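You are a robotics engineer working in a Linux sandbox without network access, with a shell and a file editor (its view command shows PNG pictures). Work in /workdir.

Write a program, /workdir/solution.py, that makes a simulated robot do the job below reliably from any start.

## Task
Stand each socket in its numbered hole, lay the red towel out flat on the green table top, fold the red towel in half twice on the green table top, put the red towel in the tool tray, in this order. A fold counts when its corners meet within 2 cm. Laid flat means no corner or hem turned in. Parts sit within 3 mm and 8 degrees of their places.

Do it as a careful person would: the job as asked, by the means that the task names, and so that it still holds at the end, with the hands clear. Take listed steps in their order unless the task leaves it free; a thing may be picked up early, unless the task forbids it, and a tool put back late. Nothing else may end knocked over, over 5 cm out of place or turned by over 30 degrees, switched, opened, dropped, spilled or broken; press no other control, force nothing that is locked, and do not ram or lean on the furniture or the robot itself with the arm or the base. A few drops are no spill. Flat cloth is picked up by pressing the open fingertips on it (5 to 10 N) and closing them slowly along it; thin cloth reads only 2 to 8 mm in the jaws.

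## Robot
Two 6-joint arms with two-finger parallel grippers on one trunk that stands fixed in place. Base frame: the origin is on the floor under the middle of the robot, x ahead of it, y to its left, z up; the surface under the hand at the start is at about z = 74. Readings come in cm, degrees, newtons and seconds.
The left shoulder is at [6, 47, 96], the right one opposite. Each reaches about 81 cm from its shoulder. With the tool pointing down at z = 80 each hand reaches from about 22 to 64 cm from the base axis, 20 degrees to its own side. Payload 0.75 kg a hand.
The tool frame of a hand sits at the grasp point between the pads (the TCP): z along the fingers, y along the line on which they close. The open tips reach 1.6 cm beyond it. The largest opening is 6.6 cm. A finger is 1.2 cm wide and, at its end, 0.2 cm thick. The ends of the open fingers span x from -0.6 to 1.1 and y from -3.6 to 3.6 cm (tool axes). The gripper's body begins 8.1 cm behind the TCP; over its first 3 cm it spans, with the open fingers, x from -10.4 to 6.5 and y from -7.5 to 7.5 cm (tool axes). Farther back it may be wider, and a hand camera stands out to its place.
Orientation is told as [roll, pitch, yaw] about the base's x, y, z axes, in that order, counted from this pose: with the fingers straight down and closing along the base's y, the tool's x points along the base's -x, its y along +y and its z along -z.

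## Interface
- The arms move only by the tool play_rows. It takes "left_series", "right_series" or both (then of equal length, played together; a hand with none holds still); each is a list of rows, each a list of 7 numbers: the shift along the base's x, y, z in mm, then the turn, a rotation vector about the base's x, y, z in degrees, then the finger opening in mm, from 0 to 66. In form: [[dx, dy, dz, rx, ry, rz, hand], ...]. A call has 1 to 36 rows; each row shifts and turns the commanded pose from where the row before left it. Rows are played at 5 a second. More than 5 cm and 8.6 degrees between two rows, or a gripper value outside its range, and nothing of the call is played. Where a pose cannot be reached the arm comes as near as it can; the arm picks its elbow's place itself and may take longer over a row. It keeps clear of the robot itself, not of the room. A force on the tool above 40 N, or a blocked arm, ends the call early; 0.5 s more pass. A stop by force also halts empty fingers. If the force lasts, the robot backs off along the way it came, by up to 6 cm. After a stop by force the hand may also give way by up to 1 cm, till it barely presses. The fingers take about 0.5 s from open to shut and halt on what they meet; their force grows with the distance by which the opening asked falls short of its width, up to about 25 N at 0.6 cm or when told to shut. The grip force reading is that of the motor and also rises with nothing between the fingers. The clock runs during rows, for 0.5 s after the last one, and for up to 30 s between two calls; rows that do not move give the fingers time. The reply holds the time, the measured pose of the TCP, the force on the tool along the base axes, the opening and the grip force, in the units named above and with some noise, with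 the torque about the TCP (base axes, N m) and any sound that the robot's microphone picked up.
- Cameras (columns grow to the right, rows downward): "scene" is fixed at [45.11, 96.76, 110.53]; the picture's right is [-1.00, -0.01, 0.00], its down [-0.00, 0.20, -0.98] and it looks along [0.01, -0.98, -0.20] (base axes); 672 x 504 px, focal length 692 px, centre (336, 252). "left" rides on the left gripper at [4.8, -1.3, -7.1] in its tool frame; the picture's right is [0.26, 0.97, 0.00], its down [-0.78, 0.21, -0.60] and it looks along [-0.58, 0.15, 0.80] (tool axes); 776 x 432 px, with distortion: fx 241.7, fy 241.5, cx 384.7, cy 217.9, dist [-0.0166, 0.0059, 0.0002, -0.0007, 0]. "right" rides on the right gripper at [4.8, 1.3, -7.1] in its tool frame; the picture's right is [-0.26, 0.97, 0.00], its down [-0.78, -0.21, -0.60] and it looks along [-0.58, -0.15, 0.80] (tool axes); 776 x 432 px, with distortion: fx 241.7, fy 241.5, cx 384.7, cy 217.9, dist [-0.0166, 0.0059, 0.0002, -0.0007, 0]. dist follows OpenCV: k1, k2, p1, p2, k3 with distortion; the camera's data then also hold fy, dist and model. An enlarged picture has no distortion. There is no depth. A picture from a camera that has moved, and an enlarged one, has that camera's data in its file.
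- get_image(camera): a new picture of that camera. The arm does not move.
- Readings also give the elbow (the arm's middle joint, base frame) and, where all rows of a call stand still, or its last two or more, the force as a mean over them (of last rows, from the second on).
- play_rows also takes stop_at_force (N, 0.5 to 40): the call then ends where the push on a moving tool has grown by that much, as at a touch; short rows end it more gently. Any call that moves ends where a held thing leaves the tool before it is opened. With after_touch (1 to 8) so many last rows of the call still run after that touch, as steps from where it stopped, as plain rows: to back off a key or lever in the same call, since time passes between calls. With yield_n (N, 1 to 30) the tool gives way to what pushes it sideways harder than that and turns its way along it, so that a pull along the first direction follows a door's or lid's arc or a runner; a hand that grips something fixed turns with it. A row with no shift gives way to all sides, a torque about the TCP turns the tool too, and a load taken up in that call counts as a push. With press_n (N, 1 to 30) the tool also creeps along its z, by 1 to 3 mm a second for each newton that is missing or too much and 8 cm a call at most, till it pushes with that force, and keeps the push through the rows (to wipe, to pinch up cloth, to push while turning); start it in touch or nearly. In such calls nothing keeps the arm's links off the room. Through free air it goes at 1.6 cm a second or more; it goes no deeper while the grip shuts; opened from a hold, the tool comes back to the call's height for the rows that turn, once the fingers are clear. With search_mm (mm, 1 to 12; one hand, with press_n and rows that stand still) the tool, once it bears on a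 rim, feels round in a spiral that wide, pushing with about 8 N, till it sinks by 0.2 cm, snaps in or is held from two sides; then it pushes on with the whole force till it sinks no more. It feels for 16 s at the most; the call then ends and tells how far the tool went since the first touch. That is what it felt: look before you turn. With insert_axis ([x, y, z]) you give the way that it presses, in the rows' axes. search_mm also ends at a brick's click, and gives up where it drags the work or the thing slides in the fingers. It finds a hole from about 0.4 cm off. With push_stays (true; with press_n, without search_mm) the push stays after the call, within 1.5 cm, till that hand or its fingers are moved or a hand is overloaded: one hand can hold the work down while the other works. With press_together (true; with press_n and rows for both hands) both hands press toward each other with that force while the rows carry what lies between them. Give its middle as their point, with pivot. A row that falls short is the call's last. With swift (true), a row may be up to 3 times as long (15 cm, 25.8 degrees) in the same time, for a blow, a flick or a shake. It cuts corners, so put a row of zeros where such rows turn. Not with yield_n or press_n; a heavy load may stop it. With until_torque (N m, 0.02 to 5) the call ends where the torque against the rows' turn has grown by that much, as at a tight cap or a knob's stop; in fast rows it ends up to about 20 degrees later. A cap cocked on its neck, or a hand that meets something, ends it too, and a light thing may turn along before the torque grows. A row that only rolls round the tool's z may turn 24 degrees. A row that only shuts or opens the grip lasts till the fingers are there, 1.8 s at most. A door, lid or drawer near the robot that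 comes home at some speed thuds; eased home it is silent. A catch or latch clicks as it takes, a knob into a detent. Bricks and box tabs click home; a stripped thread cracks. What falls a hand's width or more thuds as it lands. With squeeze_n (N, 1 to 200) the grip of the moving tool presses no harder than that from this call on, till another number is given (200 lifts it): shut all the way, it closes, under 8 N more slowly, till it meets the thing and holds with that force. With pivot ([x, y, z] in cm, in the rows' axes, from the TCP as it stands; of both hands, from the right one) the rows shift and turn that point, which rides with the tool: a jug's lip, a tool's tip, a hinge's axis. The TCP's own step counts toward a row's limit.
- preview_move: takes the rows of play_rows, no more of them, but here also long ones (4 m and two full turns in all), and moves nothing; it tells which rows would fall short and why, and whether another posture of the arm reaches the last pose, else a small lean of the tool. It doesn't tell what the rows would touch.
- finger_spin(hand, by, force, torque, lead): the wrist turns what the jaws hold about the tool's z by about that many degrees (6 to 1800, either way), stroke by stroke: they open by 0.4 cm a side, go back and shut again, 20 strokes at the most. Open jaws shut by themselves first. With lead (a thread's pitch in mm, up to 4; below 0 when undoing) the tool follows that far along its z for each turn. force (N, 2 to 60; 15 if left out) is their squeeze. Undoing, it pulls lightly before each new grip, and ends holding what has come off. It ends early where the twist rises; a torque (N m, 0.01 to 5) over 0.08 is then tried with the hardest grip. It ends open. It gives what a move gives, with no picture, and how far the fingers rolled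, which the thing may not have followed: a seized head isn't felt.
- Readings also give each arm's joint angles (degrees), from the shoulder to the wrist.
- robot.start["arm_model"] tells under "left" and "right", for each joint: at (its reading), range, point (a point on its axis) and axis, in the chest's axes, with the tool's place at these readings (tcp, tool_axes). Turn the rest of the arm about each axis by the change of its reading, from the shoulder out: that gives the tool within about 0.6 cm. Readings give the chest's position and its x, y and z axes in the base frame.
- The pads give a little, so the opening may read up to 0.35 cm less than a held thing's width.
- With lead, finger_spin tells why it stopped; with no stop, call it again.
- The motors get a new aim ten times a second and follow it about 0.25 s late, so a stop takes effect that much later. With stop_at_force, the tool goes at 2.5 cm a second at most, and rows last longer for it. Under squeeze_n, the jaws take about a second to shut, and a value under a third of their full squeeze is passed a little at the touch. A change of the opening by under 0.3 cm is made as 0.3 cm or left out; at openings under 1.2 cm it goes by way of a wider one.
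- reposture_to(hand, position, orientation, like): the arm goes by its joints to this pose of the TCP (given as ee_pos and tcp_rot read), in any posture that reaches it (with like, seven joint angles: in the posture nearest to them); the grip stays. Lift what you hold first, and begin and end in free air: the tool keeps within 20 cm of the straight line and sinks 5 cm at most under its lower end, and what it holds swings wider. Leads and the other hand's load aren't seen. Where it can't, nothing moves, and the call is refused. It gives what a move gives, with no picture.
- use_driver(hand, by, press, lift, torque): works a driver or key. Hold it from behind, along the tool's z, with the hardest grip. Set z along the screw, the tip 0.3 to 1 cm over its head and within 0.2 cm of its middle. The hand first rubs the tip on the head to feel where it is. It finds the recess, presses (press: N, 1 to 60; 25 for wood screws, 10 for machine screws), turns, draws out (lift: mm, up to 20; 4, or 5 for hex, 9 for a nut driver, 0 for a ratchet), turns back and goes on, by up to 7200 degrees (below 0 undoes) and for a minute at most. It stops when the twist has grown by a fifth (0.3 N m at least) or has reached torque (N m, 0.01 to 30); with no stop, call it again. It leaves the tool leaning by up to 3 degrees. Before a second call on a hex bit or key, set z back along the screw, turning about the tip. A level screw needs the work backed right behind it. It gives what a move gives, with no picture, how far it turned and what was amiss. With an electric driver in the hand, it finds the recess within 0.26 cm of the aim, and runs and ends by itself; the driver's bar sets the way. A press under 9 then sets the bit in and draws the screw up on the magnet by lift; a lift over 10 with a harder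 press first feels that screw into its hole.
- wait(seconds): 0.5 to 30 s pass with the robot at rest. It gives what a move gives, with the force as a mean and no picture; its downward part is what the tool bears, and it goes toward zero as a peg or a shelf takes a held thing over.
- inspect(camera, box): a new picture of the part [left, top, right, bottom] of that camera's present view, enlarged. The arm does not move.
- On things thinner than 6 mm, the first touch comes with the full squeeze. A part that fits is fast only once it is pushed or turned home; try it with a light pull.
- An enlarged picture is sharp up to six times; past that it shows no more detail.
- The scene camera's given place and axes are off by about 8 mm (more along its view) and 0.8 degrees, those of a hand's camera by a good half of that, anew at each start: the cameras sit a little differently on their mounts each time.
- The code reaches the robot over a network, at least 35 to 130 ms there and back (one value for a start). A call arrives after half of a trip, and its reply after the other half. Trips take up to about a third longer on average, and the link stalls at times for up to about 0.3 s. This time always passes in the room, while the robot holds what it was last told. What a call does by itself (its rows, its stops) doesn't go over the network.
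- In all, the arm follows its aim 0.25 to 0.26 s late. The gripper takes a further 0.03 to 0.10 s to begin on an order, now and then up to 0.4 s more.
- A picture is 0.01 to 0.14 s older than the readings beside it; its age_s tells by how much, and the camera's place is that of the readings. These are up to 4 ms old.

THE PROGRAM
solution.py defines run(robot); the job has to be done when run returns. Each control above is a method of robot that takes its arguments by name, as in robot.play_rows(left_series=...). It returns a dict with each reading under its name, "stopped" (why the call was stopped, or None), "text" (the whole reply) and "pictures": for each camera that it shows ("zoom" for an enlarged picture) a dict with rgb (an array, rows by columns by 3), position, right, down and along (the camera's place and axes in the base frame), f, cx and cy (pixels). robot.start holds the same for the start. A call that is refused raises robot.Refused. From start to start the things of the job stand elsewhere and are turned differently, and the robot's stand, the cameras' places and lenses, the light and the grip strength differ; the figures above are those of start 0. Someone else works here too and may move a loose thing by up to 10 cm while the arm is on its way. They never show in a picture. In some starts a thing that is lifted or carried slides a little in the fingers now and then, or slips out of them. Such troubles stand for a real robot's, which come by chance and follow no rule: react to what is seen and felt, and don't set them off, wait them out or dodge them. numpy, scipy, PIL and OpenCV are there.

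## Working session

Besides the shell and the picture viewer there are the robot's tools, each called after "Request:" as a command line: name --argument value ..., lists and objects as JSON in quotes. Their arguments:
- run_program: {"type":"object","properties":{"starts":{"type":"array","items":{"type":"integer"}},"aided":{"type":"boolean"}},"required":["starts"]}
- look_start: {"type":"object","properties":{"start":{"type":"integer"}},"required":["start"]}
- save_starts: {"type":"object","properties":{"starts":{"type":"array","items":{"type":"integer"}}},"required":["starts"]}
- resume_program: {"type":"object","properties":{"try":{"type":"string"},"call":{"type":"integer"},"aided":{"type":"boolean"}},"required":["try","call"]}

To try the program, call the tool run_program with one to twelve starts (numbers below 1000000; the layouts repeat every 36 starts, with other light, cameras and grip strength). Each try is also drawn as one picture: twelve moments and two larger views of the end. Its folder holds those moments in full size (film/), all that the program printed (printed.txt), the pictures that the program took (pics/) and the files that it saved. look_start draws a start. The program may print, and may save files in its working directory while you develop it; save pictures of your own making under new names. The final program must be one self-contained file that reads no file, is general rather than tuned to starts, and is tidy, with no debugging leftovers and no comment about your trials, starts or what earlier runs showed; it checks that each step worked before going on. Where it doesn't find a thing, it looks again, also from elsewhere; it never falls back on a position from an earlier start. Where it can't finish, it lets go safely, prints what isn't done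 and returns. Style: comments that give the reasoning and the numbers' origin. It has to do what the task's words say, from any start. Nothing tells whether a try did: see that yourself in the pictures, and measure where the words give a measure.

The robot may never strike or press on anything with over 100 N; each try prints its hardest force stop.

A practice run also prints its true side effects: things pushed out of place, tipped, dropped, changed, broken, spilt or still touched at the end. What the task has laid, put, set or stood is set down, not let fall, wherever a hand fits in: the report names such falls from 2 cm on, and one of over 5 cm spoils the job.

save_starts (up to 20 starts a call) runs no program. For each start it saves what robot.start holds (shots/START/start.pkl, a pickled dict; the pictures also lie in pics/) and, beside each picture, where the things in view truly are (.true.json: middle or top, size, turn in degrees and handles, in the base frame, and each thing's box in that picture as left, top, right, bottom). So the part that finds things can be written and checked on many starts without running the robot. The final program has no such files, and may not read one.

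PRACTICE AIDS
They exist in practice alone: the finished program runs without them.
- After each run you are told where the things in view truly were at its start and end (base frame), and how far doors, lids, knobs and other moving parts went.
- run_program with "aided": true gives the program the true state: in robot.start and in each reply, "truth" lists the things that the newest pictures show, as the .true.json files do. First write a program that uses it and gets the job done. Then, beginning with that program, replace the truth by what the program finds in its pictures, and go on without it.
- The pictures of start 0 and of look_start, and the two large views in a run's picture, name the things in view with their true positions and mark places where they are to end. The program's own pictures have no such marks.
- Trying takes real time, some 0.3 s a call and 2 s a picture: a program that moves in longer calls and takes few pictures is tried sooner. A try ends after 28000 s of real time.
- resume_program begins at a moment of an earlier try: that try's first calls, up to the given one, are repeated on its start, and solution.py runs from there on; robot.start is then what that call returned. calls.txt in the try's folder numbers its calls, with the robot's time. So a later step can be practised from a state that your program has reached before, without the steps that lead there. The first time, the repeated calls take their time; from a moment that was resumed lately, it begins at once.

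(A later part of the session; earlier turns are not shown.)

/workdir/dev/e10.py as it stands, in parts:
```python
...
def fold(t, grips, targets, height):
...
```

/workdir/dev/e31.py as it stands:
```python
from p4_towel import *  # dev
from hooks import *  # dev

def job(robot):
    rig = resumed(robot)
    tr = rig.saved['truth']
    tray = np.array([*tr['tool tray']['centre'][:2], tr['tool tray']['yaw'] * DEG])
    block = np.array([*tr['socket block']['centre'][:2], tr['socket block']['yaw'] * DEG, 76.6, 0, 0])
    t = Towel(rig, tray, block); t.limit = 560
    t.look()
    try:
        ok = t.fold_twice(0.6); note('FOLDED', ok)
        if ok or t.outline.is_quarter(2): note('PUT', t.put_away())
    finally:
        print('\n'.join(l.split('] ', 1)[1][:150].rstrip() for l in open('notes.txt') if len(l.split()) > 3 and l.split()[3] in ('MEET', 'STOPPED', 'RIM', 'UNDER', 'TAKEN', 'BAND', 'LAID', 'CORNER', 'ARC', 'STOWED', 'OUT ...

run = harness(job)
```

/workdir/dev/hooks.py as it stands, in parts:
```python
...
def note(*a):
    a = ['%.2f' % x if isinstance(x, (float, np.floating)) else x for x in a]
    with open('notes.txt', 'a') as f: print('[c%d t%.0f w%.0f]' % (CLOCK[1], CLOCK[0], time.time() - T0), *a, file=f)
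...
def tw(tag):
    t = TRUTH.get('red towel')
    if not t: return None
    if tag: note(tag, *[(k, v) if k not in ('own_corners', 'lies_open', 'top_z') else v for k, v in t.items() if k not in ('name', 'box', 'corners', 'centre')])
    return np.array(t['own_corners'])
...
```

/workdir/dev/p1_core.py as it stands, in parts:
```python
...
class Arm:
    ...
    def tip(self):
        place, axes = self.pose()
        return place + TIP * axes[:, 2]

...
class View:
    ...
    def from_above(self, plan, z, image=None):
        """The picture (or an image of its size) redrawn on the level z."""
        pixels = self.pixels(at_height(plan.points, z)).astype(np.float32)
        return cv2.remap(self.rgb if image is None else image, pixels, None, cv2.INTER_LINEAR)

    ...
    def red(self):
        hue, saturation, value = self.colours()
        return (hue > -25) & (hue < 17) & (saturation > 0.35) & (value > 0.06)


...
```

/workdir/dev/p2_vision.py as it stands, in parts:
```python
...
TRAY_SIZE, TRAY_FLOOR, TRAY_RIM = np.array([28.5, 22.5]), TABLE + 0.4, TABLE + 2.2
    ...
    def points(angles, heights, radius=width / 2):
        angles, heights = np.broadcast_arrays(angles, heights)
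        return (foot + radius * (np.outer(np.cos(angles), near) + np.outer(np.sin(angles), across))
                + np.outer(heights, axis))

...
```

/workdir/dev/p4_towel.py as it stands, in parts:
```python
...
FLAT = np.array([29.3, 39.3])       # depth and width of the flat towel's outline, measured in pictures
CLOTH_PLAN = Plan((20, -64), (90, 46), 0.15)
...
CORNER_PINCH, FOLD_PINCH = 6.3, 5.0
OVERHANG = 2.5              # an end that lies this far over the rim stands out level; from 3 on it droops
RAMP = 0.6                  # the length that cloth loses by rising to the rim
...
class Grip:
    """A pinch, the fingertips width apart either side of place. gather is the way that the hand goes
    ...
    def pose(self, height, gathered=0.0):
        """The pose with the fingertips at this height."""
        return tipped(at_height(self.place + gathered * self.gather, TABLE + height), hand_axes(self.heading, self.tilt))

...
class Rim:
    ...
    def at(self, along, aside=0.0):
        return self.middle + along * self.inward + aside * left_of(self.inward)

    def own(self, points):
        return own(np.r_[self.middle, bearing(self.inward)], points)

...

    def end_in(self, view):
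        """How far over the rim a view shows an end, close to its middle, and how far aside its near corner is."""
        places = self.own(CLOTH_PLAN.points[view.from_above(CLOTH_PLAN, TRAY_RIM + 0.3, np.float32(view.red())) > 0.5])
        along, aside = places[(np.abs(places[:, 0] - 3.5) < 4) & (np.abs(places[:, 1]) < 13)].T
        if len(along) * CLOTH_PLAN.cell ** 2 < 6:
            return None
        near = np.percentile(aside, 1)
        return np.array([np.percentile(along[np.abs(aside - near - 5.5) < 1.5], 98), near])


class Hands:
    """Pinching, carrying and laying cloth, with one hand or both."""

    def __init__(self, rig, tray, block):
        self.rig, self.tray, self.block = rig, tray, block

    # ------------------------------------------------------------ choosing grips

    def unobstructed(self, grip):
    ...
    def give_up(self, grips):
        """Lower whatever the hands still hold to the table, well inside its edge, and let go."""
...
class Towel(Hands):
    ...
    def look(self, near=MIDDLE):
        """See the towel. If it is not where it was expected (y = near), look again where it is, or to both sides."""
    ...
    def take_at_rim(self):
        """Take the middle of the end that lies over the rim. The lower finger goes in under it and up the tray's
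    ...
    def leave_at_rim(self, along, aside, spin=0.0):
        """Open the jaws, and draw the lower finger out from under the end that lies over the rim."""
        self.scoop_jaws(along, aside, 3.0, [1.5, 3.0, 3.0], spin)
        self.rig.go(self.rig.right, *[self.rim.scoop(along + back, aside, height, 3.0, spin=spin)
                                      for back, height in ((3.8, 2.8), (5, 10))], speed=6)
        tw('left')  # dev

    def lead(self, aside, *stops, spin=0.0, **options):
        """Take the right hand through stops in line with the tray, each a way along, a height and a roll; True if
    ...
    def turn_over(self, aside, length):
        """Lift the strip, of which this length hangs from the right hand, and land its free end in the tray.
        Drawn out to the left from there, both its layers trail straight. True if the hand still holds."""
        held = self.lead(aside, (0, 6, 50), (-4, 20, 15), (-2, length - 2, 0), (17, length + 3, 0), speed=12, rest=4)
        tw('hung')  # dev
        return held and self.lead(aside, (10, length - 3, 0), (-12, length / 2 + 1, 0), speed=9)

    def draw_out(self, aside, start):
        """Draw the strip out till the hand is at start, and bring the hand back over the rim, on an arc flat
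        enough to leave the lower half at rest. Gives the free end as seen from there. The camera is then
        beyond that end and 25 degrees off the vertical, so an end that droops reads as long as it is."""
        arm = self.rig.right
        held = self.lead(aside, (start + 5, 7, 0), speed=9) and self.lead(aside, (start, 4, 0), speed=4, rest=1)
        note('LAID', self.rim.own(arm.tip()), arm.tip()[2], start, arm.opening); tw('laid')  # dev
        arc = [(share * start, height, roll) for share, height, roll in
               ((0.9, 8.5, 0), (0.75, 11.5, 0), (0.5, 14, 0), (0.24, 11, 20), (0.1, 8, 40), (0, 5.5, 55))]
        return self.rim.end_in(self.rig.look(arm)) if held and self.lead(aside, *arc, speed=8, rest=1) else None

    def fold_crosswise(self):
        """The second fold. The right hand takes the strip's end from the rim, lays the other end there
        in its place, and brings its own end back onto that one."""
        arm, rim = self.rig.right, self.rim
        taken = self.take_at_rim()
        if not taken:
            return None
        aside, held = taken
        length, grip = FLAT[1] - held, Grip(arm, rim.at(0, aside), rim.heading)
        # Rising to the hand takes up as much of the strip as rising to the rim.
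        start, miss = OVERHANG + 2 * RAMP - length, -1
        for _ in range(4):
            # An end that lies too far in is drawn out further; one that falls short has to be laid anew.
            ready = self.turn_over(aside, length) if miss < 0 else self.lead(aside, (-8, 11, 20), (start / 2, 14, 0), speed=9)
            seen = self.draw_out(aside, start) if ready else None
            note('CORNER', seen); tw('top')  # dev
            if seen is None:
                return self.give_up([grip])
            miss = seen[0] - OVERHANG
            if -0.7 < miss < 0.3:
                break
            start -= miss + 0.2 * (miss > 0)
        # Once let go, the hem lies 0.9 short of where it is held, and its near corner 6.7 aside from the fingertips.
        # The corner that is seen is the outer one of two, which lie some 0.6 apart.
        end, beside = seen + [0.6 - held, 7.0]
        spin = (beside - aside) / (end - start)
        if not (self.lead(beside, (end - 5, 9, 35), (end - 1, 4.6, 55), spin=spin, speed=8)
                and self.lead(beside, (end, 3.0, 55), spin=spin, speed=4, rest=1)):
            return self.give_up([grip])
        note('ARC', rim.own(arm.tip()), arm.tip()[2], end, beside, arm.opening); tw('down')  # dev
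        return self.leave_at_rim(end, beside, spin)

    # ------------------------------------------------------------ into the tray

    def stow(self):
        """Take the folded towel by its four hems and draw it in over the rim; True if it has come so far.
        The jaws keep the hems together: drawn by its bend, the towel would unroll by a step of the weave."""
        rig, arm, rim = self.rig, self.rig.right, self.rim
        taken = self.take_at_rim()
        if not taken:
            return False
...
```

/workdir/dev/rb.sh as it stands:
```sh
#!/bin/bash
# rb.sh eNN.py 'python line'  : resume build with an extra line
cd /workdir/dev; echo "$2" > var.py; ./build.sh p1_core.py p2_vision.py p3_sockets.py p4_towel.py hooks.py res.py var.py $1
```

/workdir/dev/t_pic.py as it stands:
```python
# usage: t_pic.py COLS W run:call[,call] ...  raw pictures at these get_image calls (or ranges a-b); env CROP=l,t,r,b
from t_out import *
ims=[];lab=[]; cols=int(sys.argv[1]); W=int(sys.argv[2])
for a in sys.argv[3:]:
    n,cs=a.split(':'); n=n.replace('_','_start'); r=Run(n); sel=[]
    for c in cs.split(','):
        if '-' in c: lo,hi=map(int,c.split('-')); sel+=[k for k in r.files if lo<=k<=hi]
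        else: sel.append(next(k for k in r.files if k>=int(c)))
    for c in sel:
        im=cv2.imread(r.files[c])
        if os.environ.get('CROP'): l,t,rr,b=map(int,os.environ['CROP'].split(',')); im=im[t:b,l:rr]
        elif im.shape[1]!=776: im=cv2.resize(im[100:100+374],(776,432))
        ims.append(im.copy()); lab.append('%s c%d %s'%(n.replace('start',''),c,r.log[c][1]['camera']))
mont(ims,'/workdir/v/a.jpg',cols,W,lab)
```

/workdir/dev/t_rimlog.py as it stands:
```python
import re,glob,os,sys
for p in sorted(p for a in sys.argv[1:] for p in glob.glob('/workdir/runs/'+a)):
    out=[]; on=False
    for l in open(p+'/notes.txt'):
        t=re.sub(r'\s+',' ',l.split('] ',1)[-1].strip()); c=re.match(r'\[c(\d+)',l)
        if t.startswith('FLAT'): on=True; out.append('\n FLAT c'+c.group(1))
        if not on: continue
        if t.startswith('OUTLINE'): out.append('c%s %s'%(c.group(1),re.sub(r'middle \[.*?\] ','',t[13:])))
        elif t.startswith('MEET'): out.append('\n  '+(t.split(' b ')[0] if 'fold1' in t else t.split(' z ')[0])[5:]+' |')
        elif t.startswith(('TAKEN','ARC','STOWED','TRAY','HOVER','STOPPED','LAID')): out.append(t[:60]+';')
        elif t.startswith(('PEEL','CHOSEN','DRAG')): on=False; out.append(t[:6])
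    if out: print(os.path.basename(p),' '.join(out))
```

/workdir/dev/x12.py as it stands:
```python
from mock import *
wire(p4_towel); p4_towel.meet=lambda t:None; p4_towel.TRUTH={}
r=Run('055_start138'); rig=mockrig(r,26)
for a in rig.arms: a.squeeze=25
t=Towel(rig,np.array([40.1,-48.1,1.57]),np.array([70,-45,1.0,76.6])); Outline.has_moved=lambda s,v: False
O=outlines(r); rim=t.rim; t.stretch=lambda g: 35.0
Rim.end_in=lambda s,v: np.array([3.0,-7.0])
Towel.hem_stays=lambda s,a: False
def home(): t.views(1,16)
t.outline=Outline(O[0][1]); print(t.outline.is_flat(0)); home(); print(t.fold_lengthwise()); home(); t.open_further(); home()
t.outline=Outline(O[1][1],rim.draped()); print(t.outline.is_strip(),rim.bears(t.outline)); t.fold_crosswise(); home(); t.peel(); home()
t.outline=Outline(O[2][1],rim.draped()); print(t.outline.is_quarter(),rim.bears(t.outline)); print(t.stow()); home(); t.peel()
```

Request:
resume_program --try "042_start138" --call 222 --aided true

```text
start 138: the program ran to its end; ended at 402 s after 49 calls; force stops 0; side effects: shop towel is still touched; picture: runs/059_start138/film.png
truly, at the start (base frame, cm): socket block middle [73.4, -47.4, 75.3], turned -149.0 degrees; thirteen millimetre socket middle [45.6, -54.9, 76.3], turned -89.0 degrees; seventeen millimetre socket middle [34.9, -39.5, 76.3], turned -89.0 degrees; nineteen millimetre socket middle [40.5, -47.5, 76.3], turned -89.0 degrees; twenty-two millimetre socket middle [35.1, -55.0, 76.3], turned -89.0 degrees; twenty-seven millimetre socket middle [45.4, -39.9, 76.3], turned -89.0 degrees; red towel middle [49.6, -17.1, 75.7], its own corners [[45.0, -16.1, 74.1], [45.7, -28.9, 77.6], [56.9, -27.4, 74.1], [55.6, -3.6, 74.1]], 30% lying open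; green table top top [60.0, 7.7, 74.0], turned 90.0 degrees; tray top [40.5, -48.0, 74.4], turned -89.0 degrees; tool tray middle [40.5, -48.0, 75.1], turned -89.0 degrees
truly, at the end (base frame, cm): socket block middle [71.2, -47.6, 75.3], turned -145.0 degrees; thirteen millimetre socket middle [79.6, -42.7, 76.9], turned -25.0 degrees; seventeen millimetre socket middle [76.2, -45.1, 76.9], turned -37.0 degrees; nineteen millimetre socket middle [72.6, -47.6, 76.9], turned -139.0 degrees; twenty-two millimetre socket middle [68.7, -50.3, 76.9], turned -28.0 degrees; twenty-seven millimetre socket middle [64.4, -53.3, 76.9], turned -69.0 degrees; red towel middle [41.3, -26.2, 74.6], its own corners [[33.6, -32.1, 77.1], [33.7, -34.3, 76.2], [35.8, -34.2, 75.7], [36.1, -34.3, 75.8]], 26% lying open; green table top top [60.0, 7.7, 74.0], turned 90.0 degrees; tray top [40.6, -48.5, 74.4], turned -89.0 degrees; tool tray middle [40.6, -48.5, 75.1], turned -89.0 degrees; folded blue t-shirt middle [45.9, 60.3, 76.9], turned -89.0 degrees; folded blue t-shirt middle [47.6, 60.8, 74.9], turned -91.0 degrees
solution.py:1875: RuntimeWarning: divide by zero encountered in divide
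  shares = np.abs(np.subtract(openings, grips[0].arm.asked)) / grips[0].width
solution.py:1875: RuntimeWarning: invalid value encountered in divide
  shares = np.abs(np.subtract(openings, grips[0].arm.asked)) / grips[0].width
solution.py:1876: RuntimeWarning: invalid value encountered in multiply
  self.rig.play({grip.arm: grip.arm.rows([shifted(grip.arm.pose(), at_height(share * grip.gather, 0)) for share in shares])
  r = _umath_linalg.det(a, signature=signature)
OUTLINE area 1148 middle [44.21  3.34] [29.28 29.04] [39.2  39.69] 0.84 0
OUTLINE area 583 middle [ 40.44 -16.79] [14.93 15.08] [38.65 39.38] 0.62 1 over [ 1.85 -7.7   3.02  7.34]
MEET fold1 a [-0.6  0.1] [-0.7 -0.4] b [ -1. -38.] [ -1.1 -38.5] max 38.52 z [77.1 76.3 74.1 74.1]
RIM over 2.44 aside -0.18
UNDER [-0.91  0.09] 78.36
TAKEN [ 0.17 -0.3 ] 76.51 0.24 31.20
BAND 0.00
LAID [-33.25  -0.08] 77.88 -33.34 0.21
CORNER None
rm/_rotation.pyx", line 1159, in scipy.spatial.transform._rotation.Rotation.from_matrix
    u, s, vh = gufunc(a, signature=signature)
               ~~~~~~^^^^^^^^^^^^^^^^^^^^^^^^
    raise LinAlgError("SVD did not converge")
numpy.linalg.LinAlgError: SVD did not converge

calls 49 t 401.7 wall 275
```

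```bash
cd /workdir/dev && tail -22 ../runs/059_start138/notes.txt | cut -c1-200 | head -14; grep -n "laid\|top \|hung" ../runs/059_start138/notes.txt | cut -c1-200; python3 t_pic.py 2 776 059_138:46,41
```

```text
    self.unpinch(held)
    ~~~~~~~~~~~~^^^^^^
  File "solution.py", line 1910, in unpinch
    self.slide_jaws(grips, [*np.linspace(1.0, grips[0].width, 6), grips[0].width])
    ~~~~~~~~~~~~~~~^^^^^^^^^^^^^^^^^^^^^^^^^^^^^^^^^^^^^^^^^^^^^^^^^^^^^^^^^^^^^^^
  File "solution.py", line 1876, in slide_jaws
    self.rig.play({grip.arm: grip.arm.rows([shifted(grip.arm.pose(), at_height(share * grip.gather, 0)) for share in shares])
                             ~~~~~~~~~~~~~^^^^^^^^^^^^^^^^^^^^^^^^^^^^^^^^^^^^^^^^^^^^^^^^^^^^^^^^^^^^^^^^^^^^^^^^^^^^^^^^^^^
  File "solution.py", line 221, in rows
    rows.append((np.r_[10 * (after[0] - before[0]), turn_of(after[1] @ before[1].T) / DEG], (goal, lead)))
                                                    ~~~~~~~^^^^^^^^^^^^^^^^^^^^^^^^
  File "solution.py", line 32, in turn_of
    return Rotation.from_matrix(matrix).as_rotvec()
           ~~~~~~~~~~~~~~~~~~~~^^^^^^^^
24:[c42 t381 w183] hung 116.00 [[33.6, -50.9, 114.4], [34.4, -51.7, 113.6], [35.4, -52.5, 75.5], [38.1, -51.5, 75.7]] 0.06
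26:[c45 t391 w223] laid 79.90 [[33.2, 1.0, 78.1], [33.9, 0.4, 77.8], [35.8, -34.9, 78.0], [36.0, -35.6, 77.3]] 0.46
28:[c47 t397 w251] top 81.50 [[33.9, -35.5, 78.1], [34.8, -35.6, 77.3], [35.8, -35.0, 77.9], [36.0, -35.6, 77.3]] 0.26
```

View /workdir/v/a.jpg

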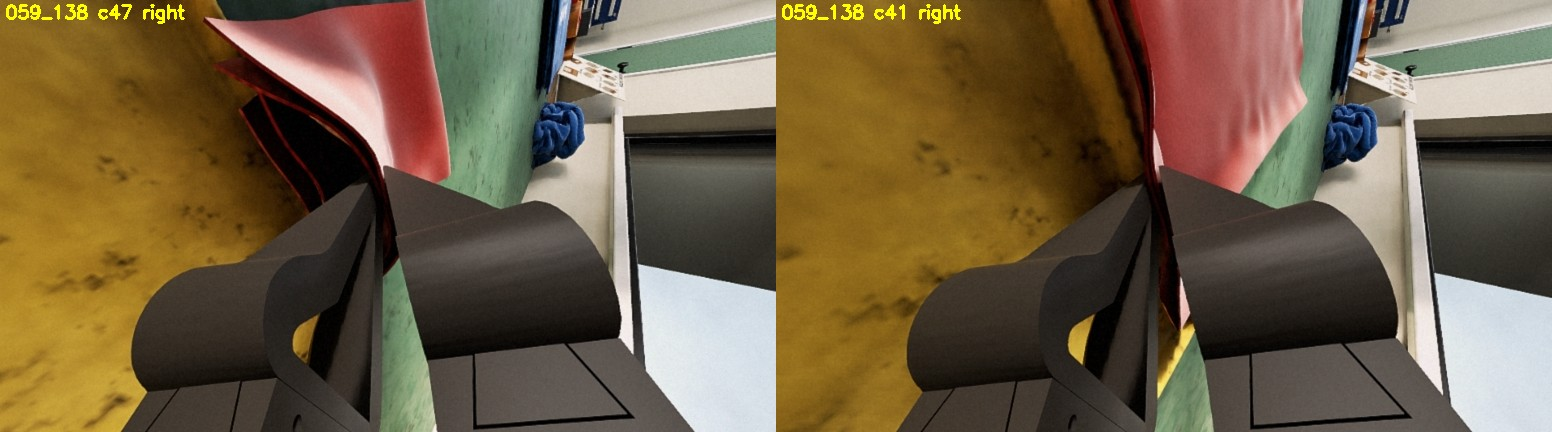

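```bash
cd /workdir/dev && python3 - <<'P'
s=open('p4_towel.py').read()
a=s.index("    def end_in(self, view):")
b=s.index("class Hands:")
s=s[:a]+'''    def end_in(self, views):
        """How long an end is that two views show over the rim, and how far aside its near corner lies; None if
        they show none. It may droop or curl up, so its hem is found where the two lines of sight cross."""
        level, sights = TRAY_RIM + 0.2, []
        for view in views:
            places = self.own(CLOTH_PLAN.points[view.from_above(CLOTH_PLAN, level, np.float32(view.red())) > 0.5])
            along, aside = places[(np.abs(places[:, 0] - 3.5) < 4.5) & (np.abs(places[:, 1]) < 13)].T
            near = np.percentile(aside, 1) if len(aside) else 0.0
            middle, eye = along[np.abs(aside - near - 5) < 1.5], view.pose()[0]
            if len(middle) * CLOTH_PLAN.cell ** 2 < 2:
                return None
            over = np.percentile(middle, 99)
            sights.append((over, (self.own(eye)[0] - over) / (eye[2] - level)))
        (first, first_slant), (second, slant) = sights
        rise = (second - first) / (first_slant - slant)
        note('SIGHTS', first, second, 'rise', rise)  # dev
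        return np.hypot(second + rise * slant, rise), near


'''+s[b:]
a=s.index("    def draw_out(self, aside, start):")
b=s.index("    # ------------------------------------------------------------ into the tray")
new='''    def draw_out(self, aside, start):
        """Draw the strip out till the hand is at start, and bring the hand most of the way back, on an arc flat
        enough to leave the lower half at rest. Gives two views from that arc, or None if the hold is lost."""
        arm, views = self.rig.right, []
        held = self.lead(aside, (start + 5, 7, 0), speed=9) and self.lead(aside, (start, 4, 0), speed=4, rest=1)
        note('LAID', self.rim.own(arm.tip()), arm.tip()[2], start, arm.opening); tw('laid')  # dev
        for arc in (((0.9, 8.5, 0), (0.75, 11.5, 0), (0.5, 14, 0)), ((0.3, 12, 15), (0.15, 10, 30))):
            if not (held and self.lead(aside, *[(share * start, height, roll) for share, height, roll in arc], speed=8, rest=2)):
                return None
            views.append(self.rig.look(arm))
        return views

    def fold_crosswise(self):
        """The second fold. The right hand takes the strip's end from the rim, lays the other end there
        in its place, and brings its own end back onto that one."""
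        arm, rim = self.rig.right, self.rim
        taken = self.take_at_rim()
        if not taken:
            return None
        aside, held = taken
        length, grip = FLAT[1] - held, Grip(arm, rim.at(0, aside), rim.heading, width=FOLD_PINCH)
        # Rising to the hand takes up 1.1 of the strip.
        start, miss = OVERHANG + RAMP + 1.1 - length, -1
        for _ in range(4):
            # An end that lies too far in is drawn out further; one that falls short has to be laid anew.
            ready = self.turn_over(aside, length) if miss < 0 else self.lead(aside, (start / 2, 14, 0), speed=9)
            views = ready and self.draw_out(aside, start)
            if not views:
                return self.give_up([grip])
            over, near = rim.end_in(views) or (0.0, aside - 7)
            note('CORNER', over, near); tw('top')  # dev
            miss = over - OVERHANG
            if -0.6 < miss < 0.4:
                break
            start -= miss
        # Once let go, the hem lies 0.6 short of where it is held, and its near corner 7 aside from the fingertips.
        end, beside = over + 0.6 - held, near + 7
        spin = (beside - aside) / (end - start)
        if not (self.lead(beside, (end - 3.5, 7.5, 40), (end - 1, 4.6, 55), spin=spin, speed=8)
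                and self.lead(beside, (end, 3.0, 55), spin=spin, speed=4, rest=1)):
            return self.give_up([grip])
        note('ARC', rim.own(arm.tip()), arm.tip()[2], end, beside, arm.opening); tw('down'); self.rig.look(arm)  # dev
        return self.leave_at_rim(end, beside, spin)

'''
s=s[:a]+new+s[b:]
s=s.replace("OVERHANG = 2.5              # an end that lies this far over the rim stands out level; from 3 on it droops","OVERHANG = 2.4              # an end that lies this far over the rim stands out; from 3 on it droops")
open('p4_towel.py','w').write(s)
P
sed -i "s/Rim.end_in=lambda s,v: np.array(\[3.0,-7.0\])/seq=iter([(3.4,-6.),None,(2.3,-7.),(2.3,-7.)]); Rim.end_in=lambda s,v: next(seq)/" x12.py; python3 x12.py 2>&1 | grep -v "^pinch" | tail -28; sed -i "s/'CORNER', 'ARC'/'SIGHTS', 'CORNER', 'ARC'/" e31.py; grep -n "def red" -A8 p1_core.py p2_vision.py; ./rb.sh e31.py 'V=0'
```

```text
True
CHOSEN 5.55 [ 29.2 -15.6] 0.21 None [30.6 23. ] 0.12 None best 5.55 hem 0 [0. 0. 0. 0.]
spread False 2 47 135
eased 35.00 46.17 0.25 0.25
True True
RIM over 2.65 aside -0.17
LOW [ 3.  -0.2] 76.75
UNDER [-1.  -0.2] 78.35
TAKEN [ 0.2 -0.2] 76.60 0.25 25
LAID [-32.8  -0.2] 78.00 -32.75 0.25
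CORNER 3.40 -6.00
LAID [-33.8  -0.2] 78.00 -33.75 0.25
CORNER 0.00 -7.17
LAID [-31.4  -0.2] 78.00 -31.35 0.25
CORNER 2.30 -7.00
ARC [0.5 0. ] 77.00 0.45 0.00 0.25
PEEL left [0 1] [36.2  2.5]
TRAIL left
True True
RIM over 2.70 aside 0.12
LOW [3.1 0.1] 76.75
UNDER [-1.   0.1] 78.35
TAKEN [0.2 0.1] 76.60 0.25 25
TRAY None
STOWED [ 40.1 -52.9  75.9] 0.25 6.28 None
True
PEEL right [-1  0] [ 32.6 -20.4]
TRAIL right
p1_core.py:456:    def red(self):
p1_core.py-457-        hue, saturation, value = self.colours()
p1_core.py-458-        return (hue > -25) & (hue < 17) & (saturation > 0.35) & (value > 0.06)
p1_core.py-459-
p1_core.py-460-
p1_core.py-461-def disc(radius):
p1_core.py-462-    size = 2 * int(round(radius)) + 1
p1_core.py-463-    return cv2.getStructuringElement(cv2.MORPH_ELLIPSE, (size, size))
p1_core.py-464-
2509 lines
```

Request:
resume_program --try "042_start138" --call 222 --aided true

```text
start 138: the program ran to its end; ended at 441 s after 77 calls; force stops 0; side effects: none; picture: runs/060_start138/film.png
truly, at the start (base frame, cm): socket block middle [73.4, -47.4, 75.3], turned -149.0 degrees; thirteen millimetre socket middle [45.6, -54.9, 76.3], turned -89.0 degrees; seventeen millimetre socket middle [34.9, -39.5, 76.3], turned -89.0 degrees; nineteen millimetre socket middle [40.5, -47.5, 76.3], turned -89.0 degrees; twenty-two millimetre socket middle [35.1, -55.0, 76.3], turned -89.0 degrees; twenty-seven millimetre socket middle [45.4, -39.9, 76.3], turned -89.0 degrees; red towel middle [49.6, -17.1, 75.7], its own corners [[45.0, -16.1, 74.1], [45.7, -28.9, 77.6], [56.9, -27.4, 74.1], [55.6, -3.6, 74.1]], 30% lying open; green table top top [60.0, 7.7, 74.0], turned 90.0 degrees; tray top [40.5, -48.0, 74.4], turned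 -89.0 degrees; tool tray middle [40.5, -48.0, 75.1], turned -89.0 degrees
truly, at the end (base frame, cm): socket block middle [71.2, -47.6, 75.3], turned -145.0 degrees; thirteen millimetre socket middle [79.6, -42.7, 76.9], turned -25.0 degrees; seventeen millimetre socket middle [76.2, -45.1, 76.9], turned -37.0 degrees; nineteen millimetre socket middle [72.6, -47.6, 76.9], turned -139.0 degrees; twenty-two millimetre socket middle [68.7, -50.3, 76.9], turned -28.0 degrees; twenty-seven millimetre socket middle [64.4, -53.3, 76.9], turned -69.0 degrees; red towel middle [39.9, -46.9, 74.9], its own corners [[33.3, -55.7, 75.1], [33.9, -55.9, 74.9], [33.0, -56.4, 74.8], [33.4, -56.2, 74.6]], 26% lying open; green table top top [60.0, 7.7, 74.0], turned 90.0 degrees; tray top [40.5, -48.0, 74.4], turned -89.0 degrees; tool tray middle [40.5, -48.0, 75.1], turned -89.0 degrees; folded blue t-shirt middle [45.9, 60.3, 76.9], turned -89.0 degrees; folded blue t-shirt middle [47.6, 60.8, 74.9], turned -91.0 degrees
OUTLINE area 1149 middle [44.23  3.35] [29.34 29.05] [39.3 39.5] 0.65 0
OUTLINE area 581 middle [ 40.37 -16.63] [14.9 15. ] [38.68 39.33] 0.54 1 over [ 1.8  -7.72  2.81  7.25]
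MEET fold1 a [-0.4  0.1] [-0.6 -0.4] b [ -0.9 -38. ] [ -1.1 -38.5] max 38.52 z [77.1 76.5 74.1 74.1]
RIM over 2.30 aside -0.24
UNDER [-0.88  0.  ] 78.41
TAKEN [ 0.21 -0.42] 76.53 0.24 31.60
BAND 0.00
LAID [-33.07  -0.22] 77.85 -33.11 0.21
SIGHTS 3.00 2.10 rise 1.18
CORNER 2.16 -3.45
ARC [0.65 3.61] 77.02 0.67 3.55 0.21
OUTLINE area 277 middle [ 42.53 -26.27] [15.17 14.38] [18.59 19.09] 0.55 2 over [ 1.98 -4.2   1.75 10.18]
MEET fold2 a [-0.4  0. ] [0.8 0. ] b [-0.3  1. ] [0.9 1. ] max 1.35 z [77.9 77.3 76.7 76.6]
FOLDED True
RIM over 1.87 aside 2.99
UNDER [-0.96  3.11] 78.40
TAKEN [0.16 2.92] 76.51 0.38 32.50
BAND 0.00
STOWED [ 39.94 -53.53  75.86] 0.38 6.67 [40.5, -48.0, 75.1]
MEET stow a [-0.6  0.2] [0.4 0.2] b [-0.1  0.5] [0.9 0.5] max 1.03 z [75.1 74.9 74.8 74.6]
OUTLINE area 297 middle [ 39.72 -46.77] [15.22 14.43] [20.07 20.19] 0.70 beyond -2.55 2
PUT True
calls 77 t 441.3 wall 387
```

```bash
cd /workdir/dev; python3 t_rimlog.py '056_*' | cut -c1-330; grep -h "hung\|laid\|top \|down " ../runs/060_start138/notes.txt | cut -c1-160; python3 t_pic.py 3 520 060_138:41-70
```

```text
056_start156 
 FLAT c269 c298 566 [14.59 14.68] [38.5 38.64] 0.49 1 over [ 2.11 -7.86 2.89 6.8 ] 
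  fold1 a [0.4 0.5] [0.6 0.3] | TAKEN [ 0.34 -0.37] 76.62 0.24 33.00; LAID [-33.46 -0.72] 76.63 -33.74; ARC [ 1.11 -0.56] 77.27 1.34; c319 274 [14.88 15.05] [19.1 17.68] 1.11 2 over [ 3.17 -7.83 1.93 7.17] 
  fold2 a [ 0.5 -1. ] [0.3 0.6] b [-0.8 0.1] [-1. 1.7] max 1.97 | TAKEN [ 0.28 -0.43] 76.63 0.38 32.90; TRAY [43.9, -48.2, 75.1]; STOWED [ 43.63 -52.67 76.01] 0.38 11.66 [43.9, -48.2, 75.1]; 
  stow a [ 0.6 -1.3] [-0.2 0.5] b [-0.5 -0.1] [-1.3 1.7] max 2.14 | c337 304 [14.73 15.24] [20.52 20.19] 0.89 beyond -1.10 None
056_start157 
 FLAT c247 c276 546 [14.76 13.82] [38.4 38.39] 0.74 1 over [ 2.57 -7.66 3.31 6.14] 
  fold1 a [ 1.8 -1. ] [-0.3 -1. ] | TAKEN [ 0.74 -0.63] 76.39 0.00 25.20; c291 544 [14.73 13.81] [38.38 38.03] 0.83 1 over [ 2.65 -7.7 3.13 6.1 ] 
  fold2 a [ 1.7 -0.8] [-0.3 -1. ] b [ 2.1 -38.2] [ 0.1 -38.4] max 39.24 | TAKEN [ 0.7 -0.87] 76.43 0.00 24.60; c306 538 [14.71 13.82] [38.01 37.63] 0.70 1 over [ 2.33 -7.64 2.69 6.18] 
  fold2 a [0.7 1.6] [-0.3 -1. ] b [ 1.1 -35.8] [ 0.1 -38.4] max 38.40 | TAKEN [ 0.56 -0.62] 76.64 0.13 32.10; LAID [-33.38 -1.02] 75.55 -33.95; ARC [ 1.5 -0.67] 77.14 1.55; c327 276 [13.8 15.89] [23.48 17.27] 5.41 None over [ 8.56 -5.84 2.08 8.67] 
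  fold2 a [-14.9 -12.6] [-2.8 0.4] b [-2.6 3.1] [ 9.5 16.1] max 19.94 | c333 283 [13.21 17.58] [24.79 17.76] 7.09 None DRAG r
056_start159 
 FLAT c237 c267 565 [14.43 14.81] [38.33 39.27] 0.82 1 over [ 2.15 -7.3 2.97 7.49] 
  fold1 a [-0.3 0.6] [ 0.1 -0.2] | TAKEN [0.57 0.25] 76.65 0.23 33.40; LAID [-33.31 -0.21] 76.05 -33.91; ARC [1.48 0.16] 77.18 1.51; c288 294 [15.04 17.13] [19.17 18.19] 1.36 None over [ 3.2 -9.26 2.65 7.86] 
  fold2 a [-4.8 -1.9] [-2.7 0.8] b [1.7 0.5] [3.8 3.2] max 6.93 | c294 303 [14.97 17.71] [19.77 18.39] 1.33 None DRAG r
056_start160 
 FLAT c324 c353 571 [14.91 14.8 ] [38.39 38.79] 0.66 1 over [ 2.18 -7.23 2.82 7.56] 
  fold1 a [-0.6 -0.1] [-0.4 0. ] | TAKEN [0.33 0.02] 76.73 0.22 29.50; LAID [-32.9 -0.09] 75.53 -33.73; ARC [1.16 0.19] 77.18 1.33; c374 281 [15.12 14.84] [18.23 19.35] 0.45 2 over [ 3.04 -7.04 3.52 7.8 ] 
  fold2 a [-0.6 -0.4] [-1.2 0.8] b [-0.5 0.2] [-1.1 1.4] max 1.97 | TAKEN [0.27 0.34] 76.68 0.41 29.00; TRAY [38.2, -48.9, 75.1]; STOWED [ 38.44 -52.43 75.99] 0.46 10.48 [38.2, -48.9, 75.1]; 
  stow a [-0.4 -0.2] [-1.1 1.4] b [-0.5 0. ] [-1.2 1.6] max 2.13 | c392 310 [14.97 14.6 ] [21.22 20.57] 0.95 beyond 0.54 None c398 252 [14.32 14.53] [19.73 16.24] 1.21 None over [19.76 -7.49 17.3 6.82] 
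  stow a [-0.4 -0.2] [-1.1 1.4] b [-0.5 0. ] [-1.2 1.6] max 2.13 | c404 286 [14.89 14.96] [19.13 19.23] 0.63 2 PEEL r
056_start161 
 FLAT c253 c282 567 [14.68 14.89] [38.4 38.26] 0.60 1 over [ 2.15 -7.94 2.5 6.95] 
  fold1 a [0.6 0. ] [0.4 0.3] | TAKEN [ 0.52 -0.44] 76.64 0.24 33.10; LAID [-33.53 -0.77] 75.70 -34.09; ARC [ 1.53 -0.52] 77.10 1.69; c303 275 [15.03 14.61] [19.12 18.25] 0.62 2 over [ 3.24 -7.35 2.17 7.22] 
  fold2 a [ 0.2 -0.3] [0.6 0. ] b [-0.4 0.6] [0. 0.9] max 1.08 | TAKEN [ 0.44 -0.08] 76.63 0.39 33.30; TRAY [40.4, -48.6, 75.1]; STOWED [ 41.55 -52.75 76.18] 0.39 7.95 [40.4, -48.6, 75.1]; 
  stow a [ 0.5 -0.6] [ 0.4 -0.2] b [0. 0.2] [-0.1 0.6] max 0.94 | c321 304 [14.98 14.71] [20.7 20.34] 0.31 beyond -1.35 None
056_start162 
 FLAT c238 c267 565 [14.49 15.01] [38.5 38.29] 0.92 1 over [ 1.93 -7.6 2.33 7.41] 
  fold1 a [-0.5 0.1] [-0.5 -0.3] | TAKEN [ 0.3 -0.13] 76.62 0.19 22.30; LAID [-33.75 -0.45] 75.70 -34.07; ARC [ 1.47 -0.09] 77.32 1.67; c288 326 [15.82 21.94] [15.11 23.27] 4.06 None over [-0.8 -7.25 8.14 12.79] 
  fold2 a [ -8.7 -14.7] [-15.6 6.2] b [0.1 2.6] [-6.8 23.5] max 24.46 | c294 341 [15.62 24.63] [14.35 25.63] 5.54 None DRAG r
056_start163 
 FLAT c359 c388 564 [14.9 14.55] [38.34 38.57] 0.54 1 over [ 2.18 -7.38 2.4 7.17] 
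  fold1 a [ 0.4 -0.2] [ 0.7 -0.6] | TAKEN [ 0.5 -0. ] 76.65 0.21 26.20; LAID [-33.76 -0.36] 76.04 -34.10; ARC [ 1.55 -0.13] 77.03 1.70; c409 284 [15.77 15.09] [19.32 18.32] 1.51 2 over [ 3.34 -8.06 1.88 6.97] 
  fold2 a [-0.1 0. ] [ 0.7 -0.2] b [-1.9 1.8] [-1.1 1.6] max 2.62 | TAKEN [ 0.35 -0.42] 76.62 0.39 26.00; TRAY [39.6, -49.4, 75.1]; STOWED [ 39.25 -53.64 75.96] 0.42 6.52 [39.6, -49.4, 75.1]; 
  stow a [ 0. -0.1] [ 0.7 -0.5] b [-1.5 1.3] [-0.8 0.9] max 2.05 | c427 307 [15.32 14.91] [20.34 21.17] 1.62 beyond -1.20 None
056_start164 
 FLAT c432 c461 559 [14.47 14.9 ] [37.92 38.27] 0.62 1 over [ 1.82 -7.17 2.26 7.73] 
  fold1 a [0.2 0.6] [0.6 0.3] | TAKEN [0.38 0.25] 76.69 0.21 32.80; LAID [-33.7 0.27] 75.61 -34.24; ARC [1.79 0.13] 77.02 1.84; c482 287 [22.31 14.6 ] [18.66 19.05] 3.59 None over [ 4.45 -8.89 0.78 5.25] 
  fold2 a [15.2 4.1] [ 4.8 16.4] b [ 7.6 -11.7] [-2.8 0.6] max 17.53 | c488 300 [21.6 16.07] [20.14 18.03] 2.99 None DRAG r
056_start175 
 FLAT c405 c434 570 [15.02 14.77] [38.21 38.89] 0.84 1 over [ 1.89 -7.48 3.15 7.24] 
  fold1 a [0. 0.7] [-0.3 -0.3] | TAKEN [ 0.37 -0.08] 76.67 0.24 33.20; LAID [-33. -0.59] 75.55 -33.74; ARC [1.24 0.06] 77.28 1.34; c455 280 [14.86 15.45] [18.35 18.73] 0.74 2 over [ 2.22 -7.36 2.35 8.09] 
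  fold2 a [-0.3 1. ] [ 0.6 -0.5] b [0.4 0.9] [ 1.3 -0.6] max 1.43 | TAKEN [0.38 0.33] 76.70 0.54 4.10; TRAY [43.1, -46.8, 75.1]; STOWED [ 43.46 -51.65 75.79] 0.54 11.28 [43.1, -46.8, 75.1]; 
  stow a [-0.2 1. ] [ 0.4 -0.3] b [0.6 0.7] [ 1.2 -0.6] max 1.34 | c473 302 [14.9 15.21] [20.2 20.16] 0.44 beyond -1.94 None
056_start179 
 FLAT c236 c265 573 [14.67 14.98] [38.29 39.06] 0.79 1 over [ 2.07 -7.7 3. 7.25] 
  fold1 a [-0.4 0.2] [-0.5 -0.2] | TAKEN [ 0.71 -0.18] 76.57 0.22 24.80; LAID [-33.57 -0.6 ] 75.92 -34.07; ARC [ 1.46 -0.32] 77.14 1.67; c286 294 [14.7 16.68] [18.5 19.34] 1.86 None over [ 2.19 -7.57 3.54 9.06] 
  fold2 a [-0.3 0.3] [-2. 1.5] b [-1.9 -0.2] [-3.6 1. ] max 4.11 | c292 305 [14.38 17.51] [18.83 19.83] 1.90 None DRAG r 
 FLAT c557
056_start180 
 FLAT c334 c363 569 [14.65 14.78] [38.37 38.64] 0.61 1 over [ 1.82 -7.62 2.75 7.14] 
  fold1 a [-0.7 0.1] [-0.6 -0.4] | TAKEN [ 0.76 -0.34] 76.44 0.20 32.70; LAID [-34.01 -0.02] 74.72 -34.37; ARC [ 1.88 -0.15] 76.99 1.97; c384 298 [14.99 17.04] [19.16 19.1 ] 2.52 None over [ 2.4 -7.43 2.4 9.61] 
  fold2 a [-0.5 0.5] [-0.2 0.2] b [-3.6 -1.2] [-3.3 -1.5] max 3.93 | c390 311 [14.67 18.05] [19.04 20.02] 2.64 None DRAG r
[c25 t353 w126] down 79.70 [[32.9, -35.1, 77.1], [33.3, -35.3, 76.4], [34.6, 3.3, 74.1], [34.0, 2.9, 74.1]] 0.44
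[c42 t381 w200] hung 116.00 [[33.9, -52.2, 114.2], [34.5, -52.6, 113.5], [36.5, -52.2, 75.3], [37.7, -51.4, 75.7]] 0.06
[c45 t391 w242] laid 79.50 [[33.1, 0.5, 77.7], [33.6, 0.0, 77.5], [37.1, -35.8, 77.6], [37.9, -36.1, 76.1]] 0.47
[c49 t398 w270] top 85.60 [[34.2, -31.4, 82.3], [34.7, -31.5, 82.0], [37.1, -35.8, 77.6], [37.9, -36.1, 76.2]] 0.27
[c51 t402 w286] down 79.50 [[36.9, -34.7, 77.7], [37.3, -34.7, 76.9], [36.6, -35.8, 76.5], [37.4, -35.8, 76.3]] 0.25
[c68 t429 w364] down 78.60 [[34.1, -51.2, 78.1], [34.5, -54.5, 77.4], [33.5, -55.2, 77.5], [33.9, -55.3, 76.8]] 0.24
```

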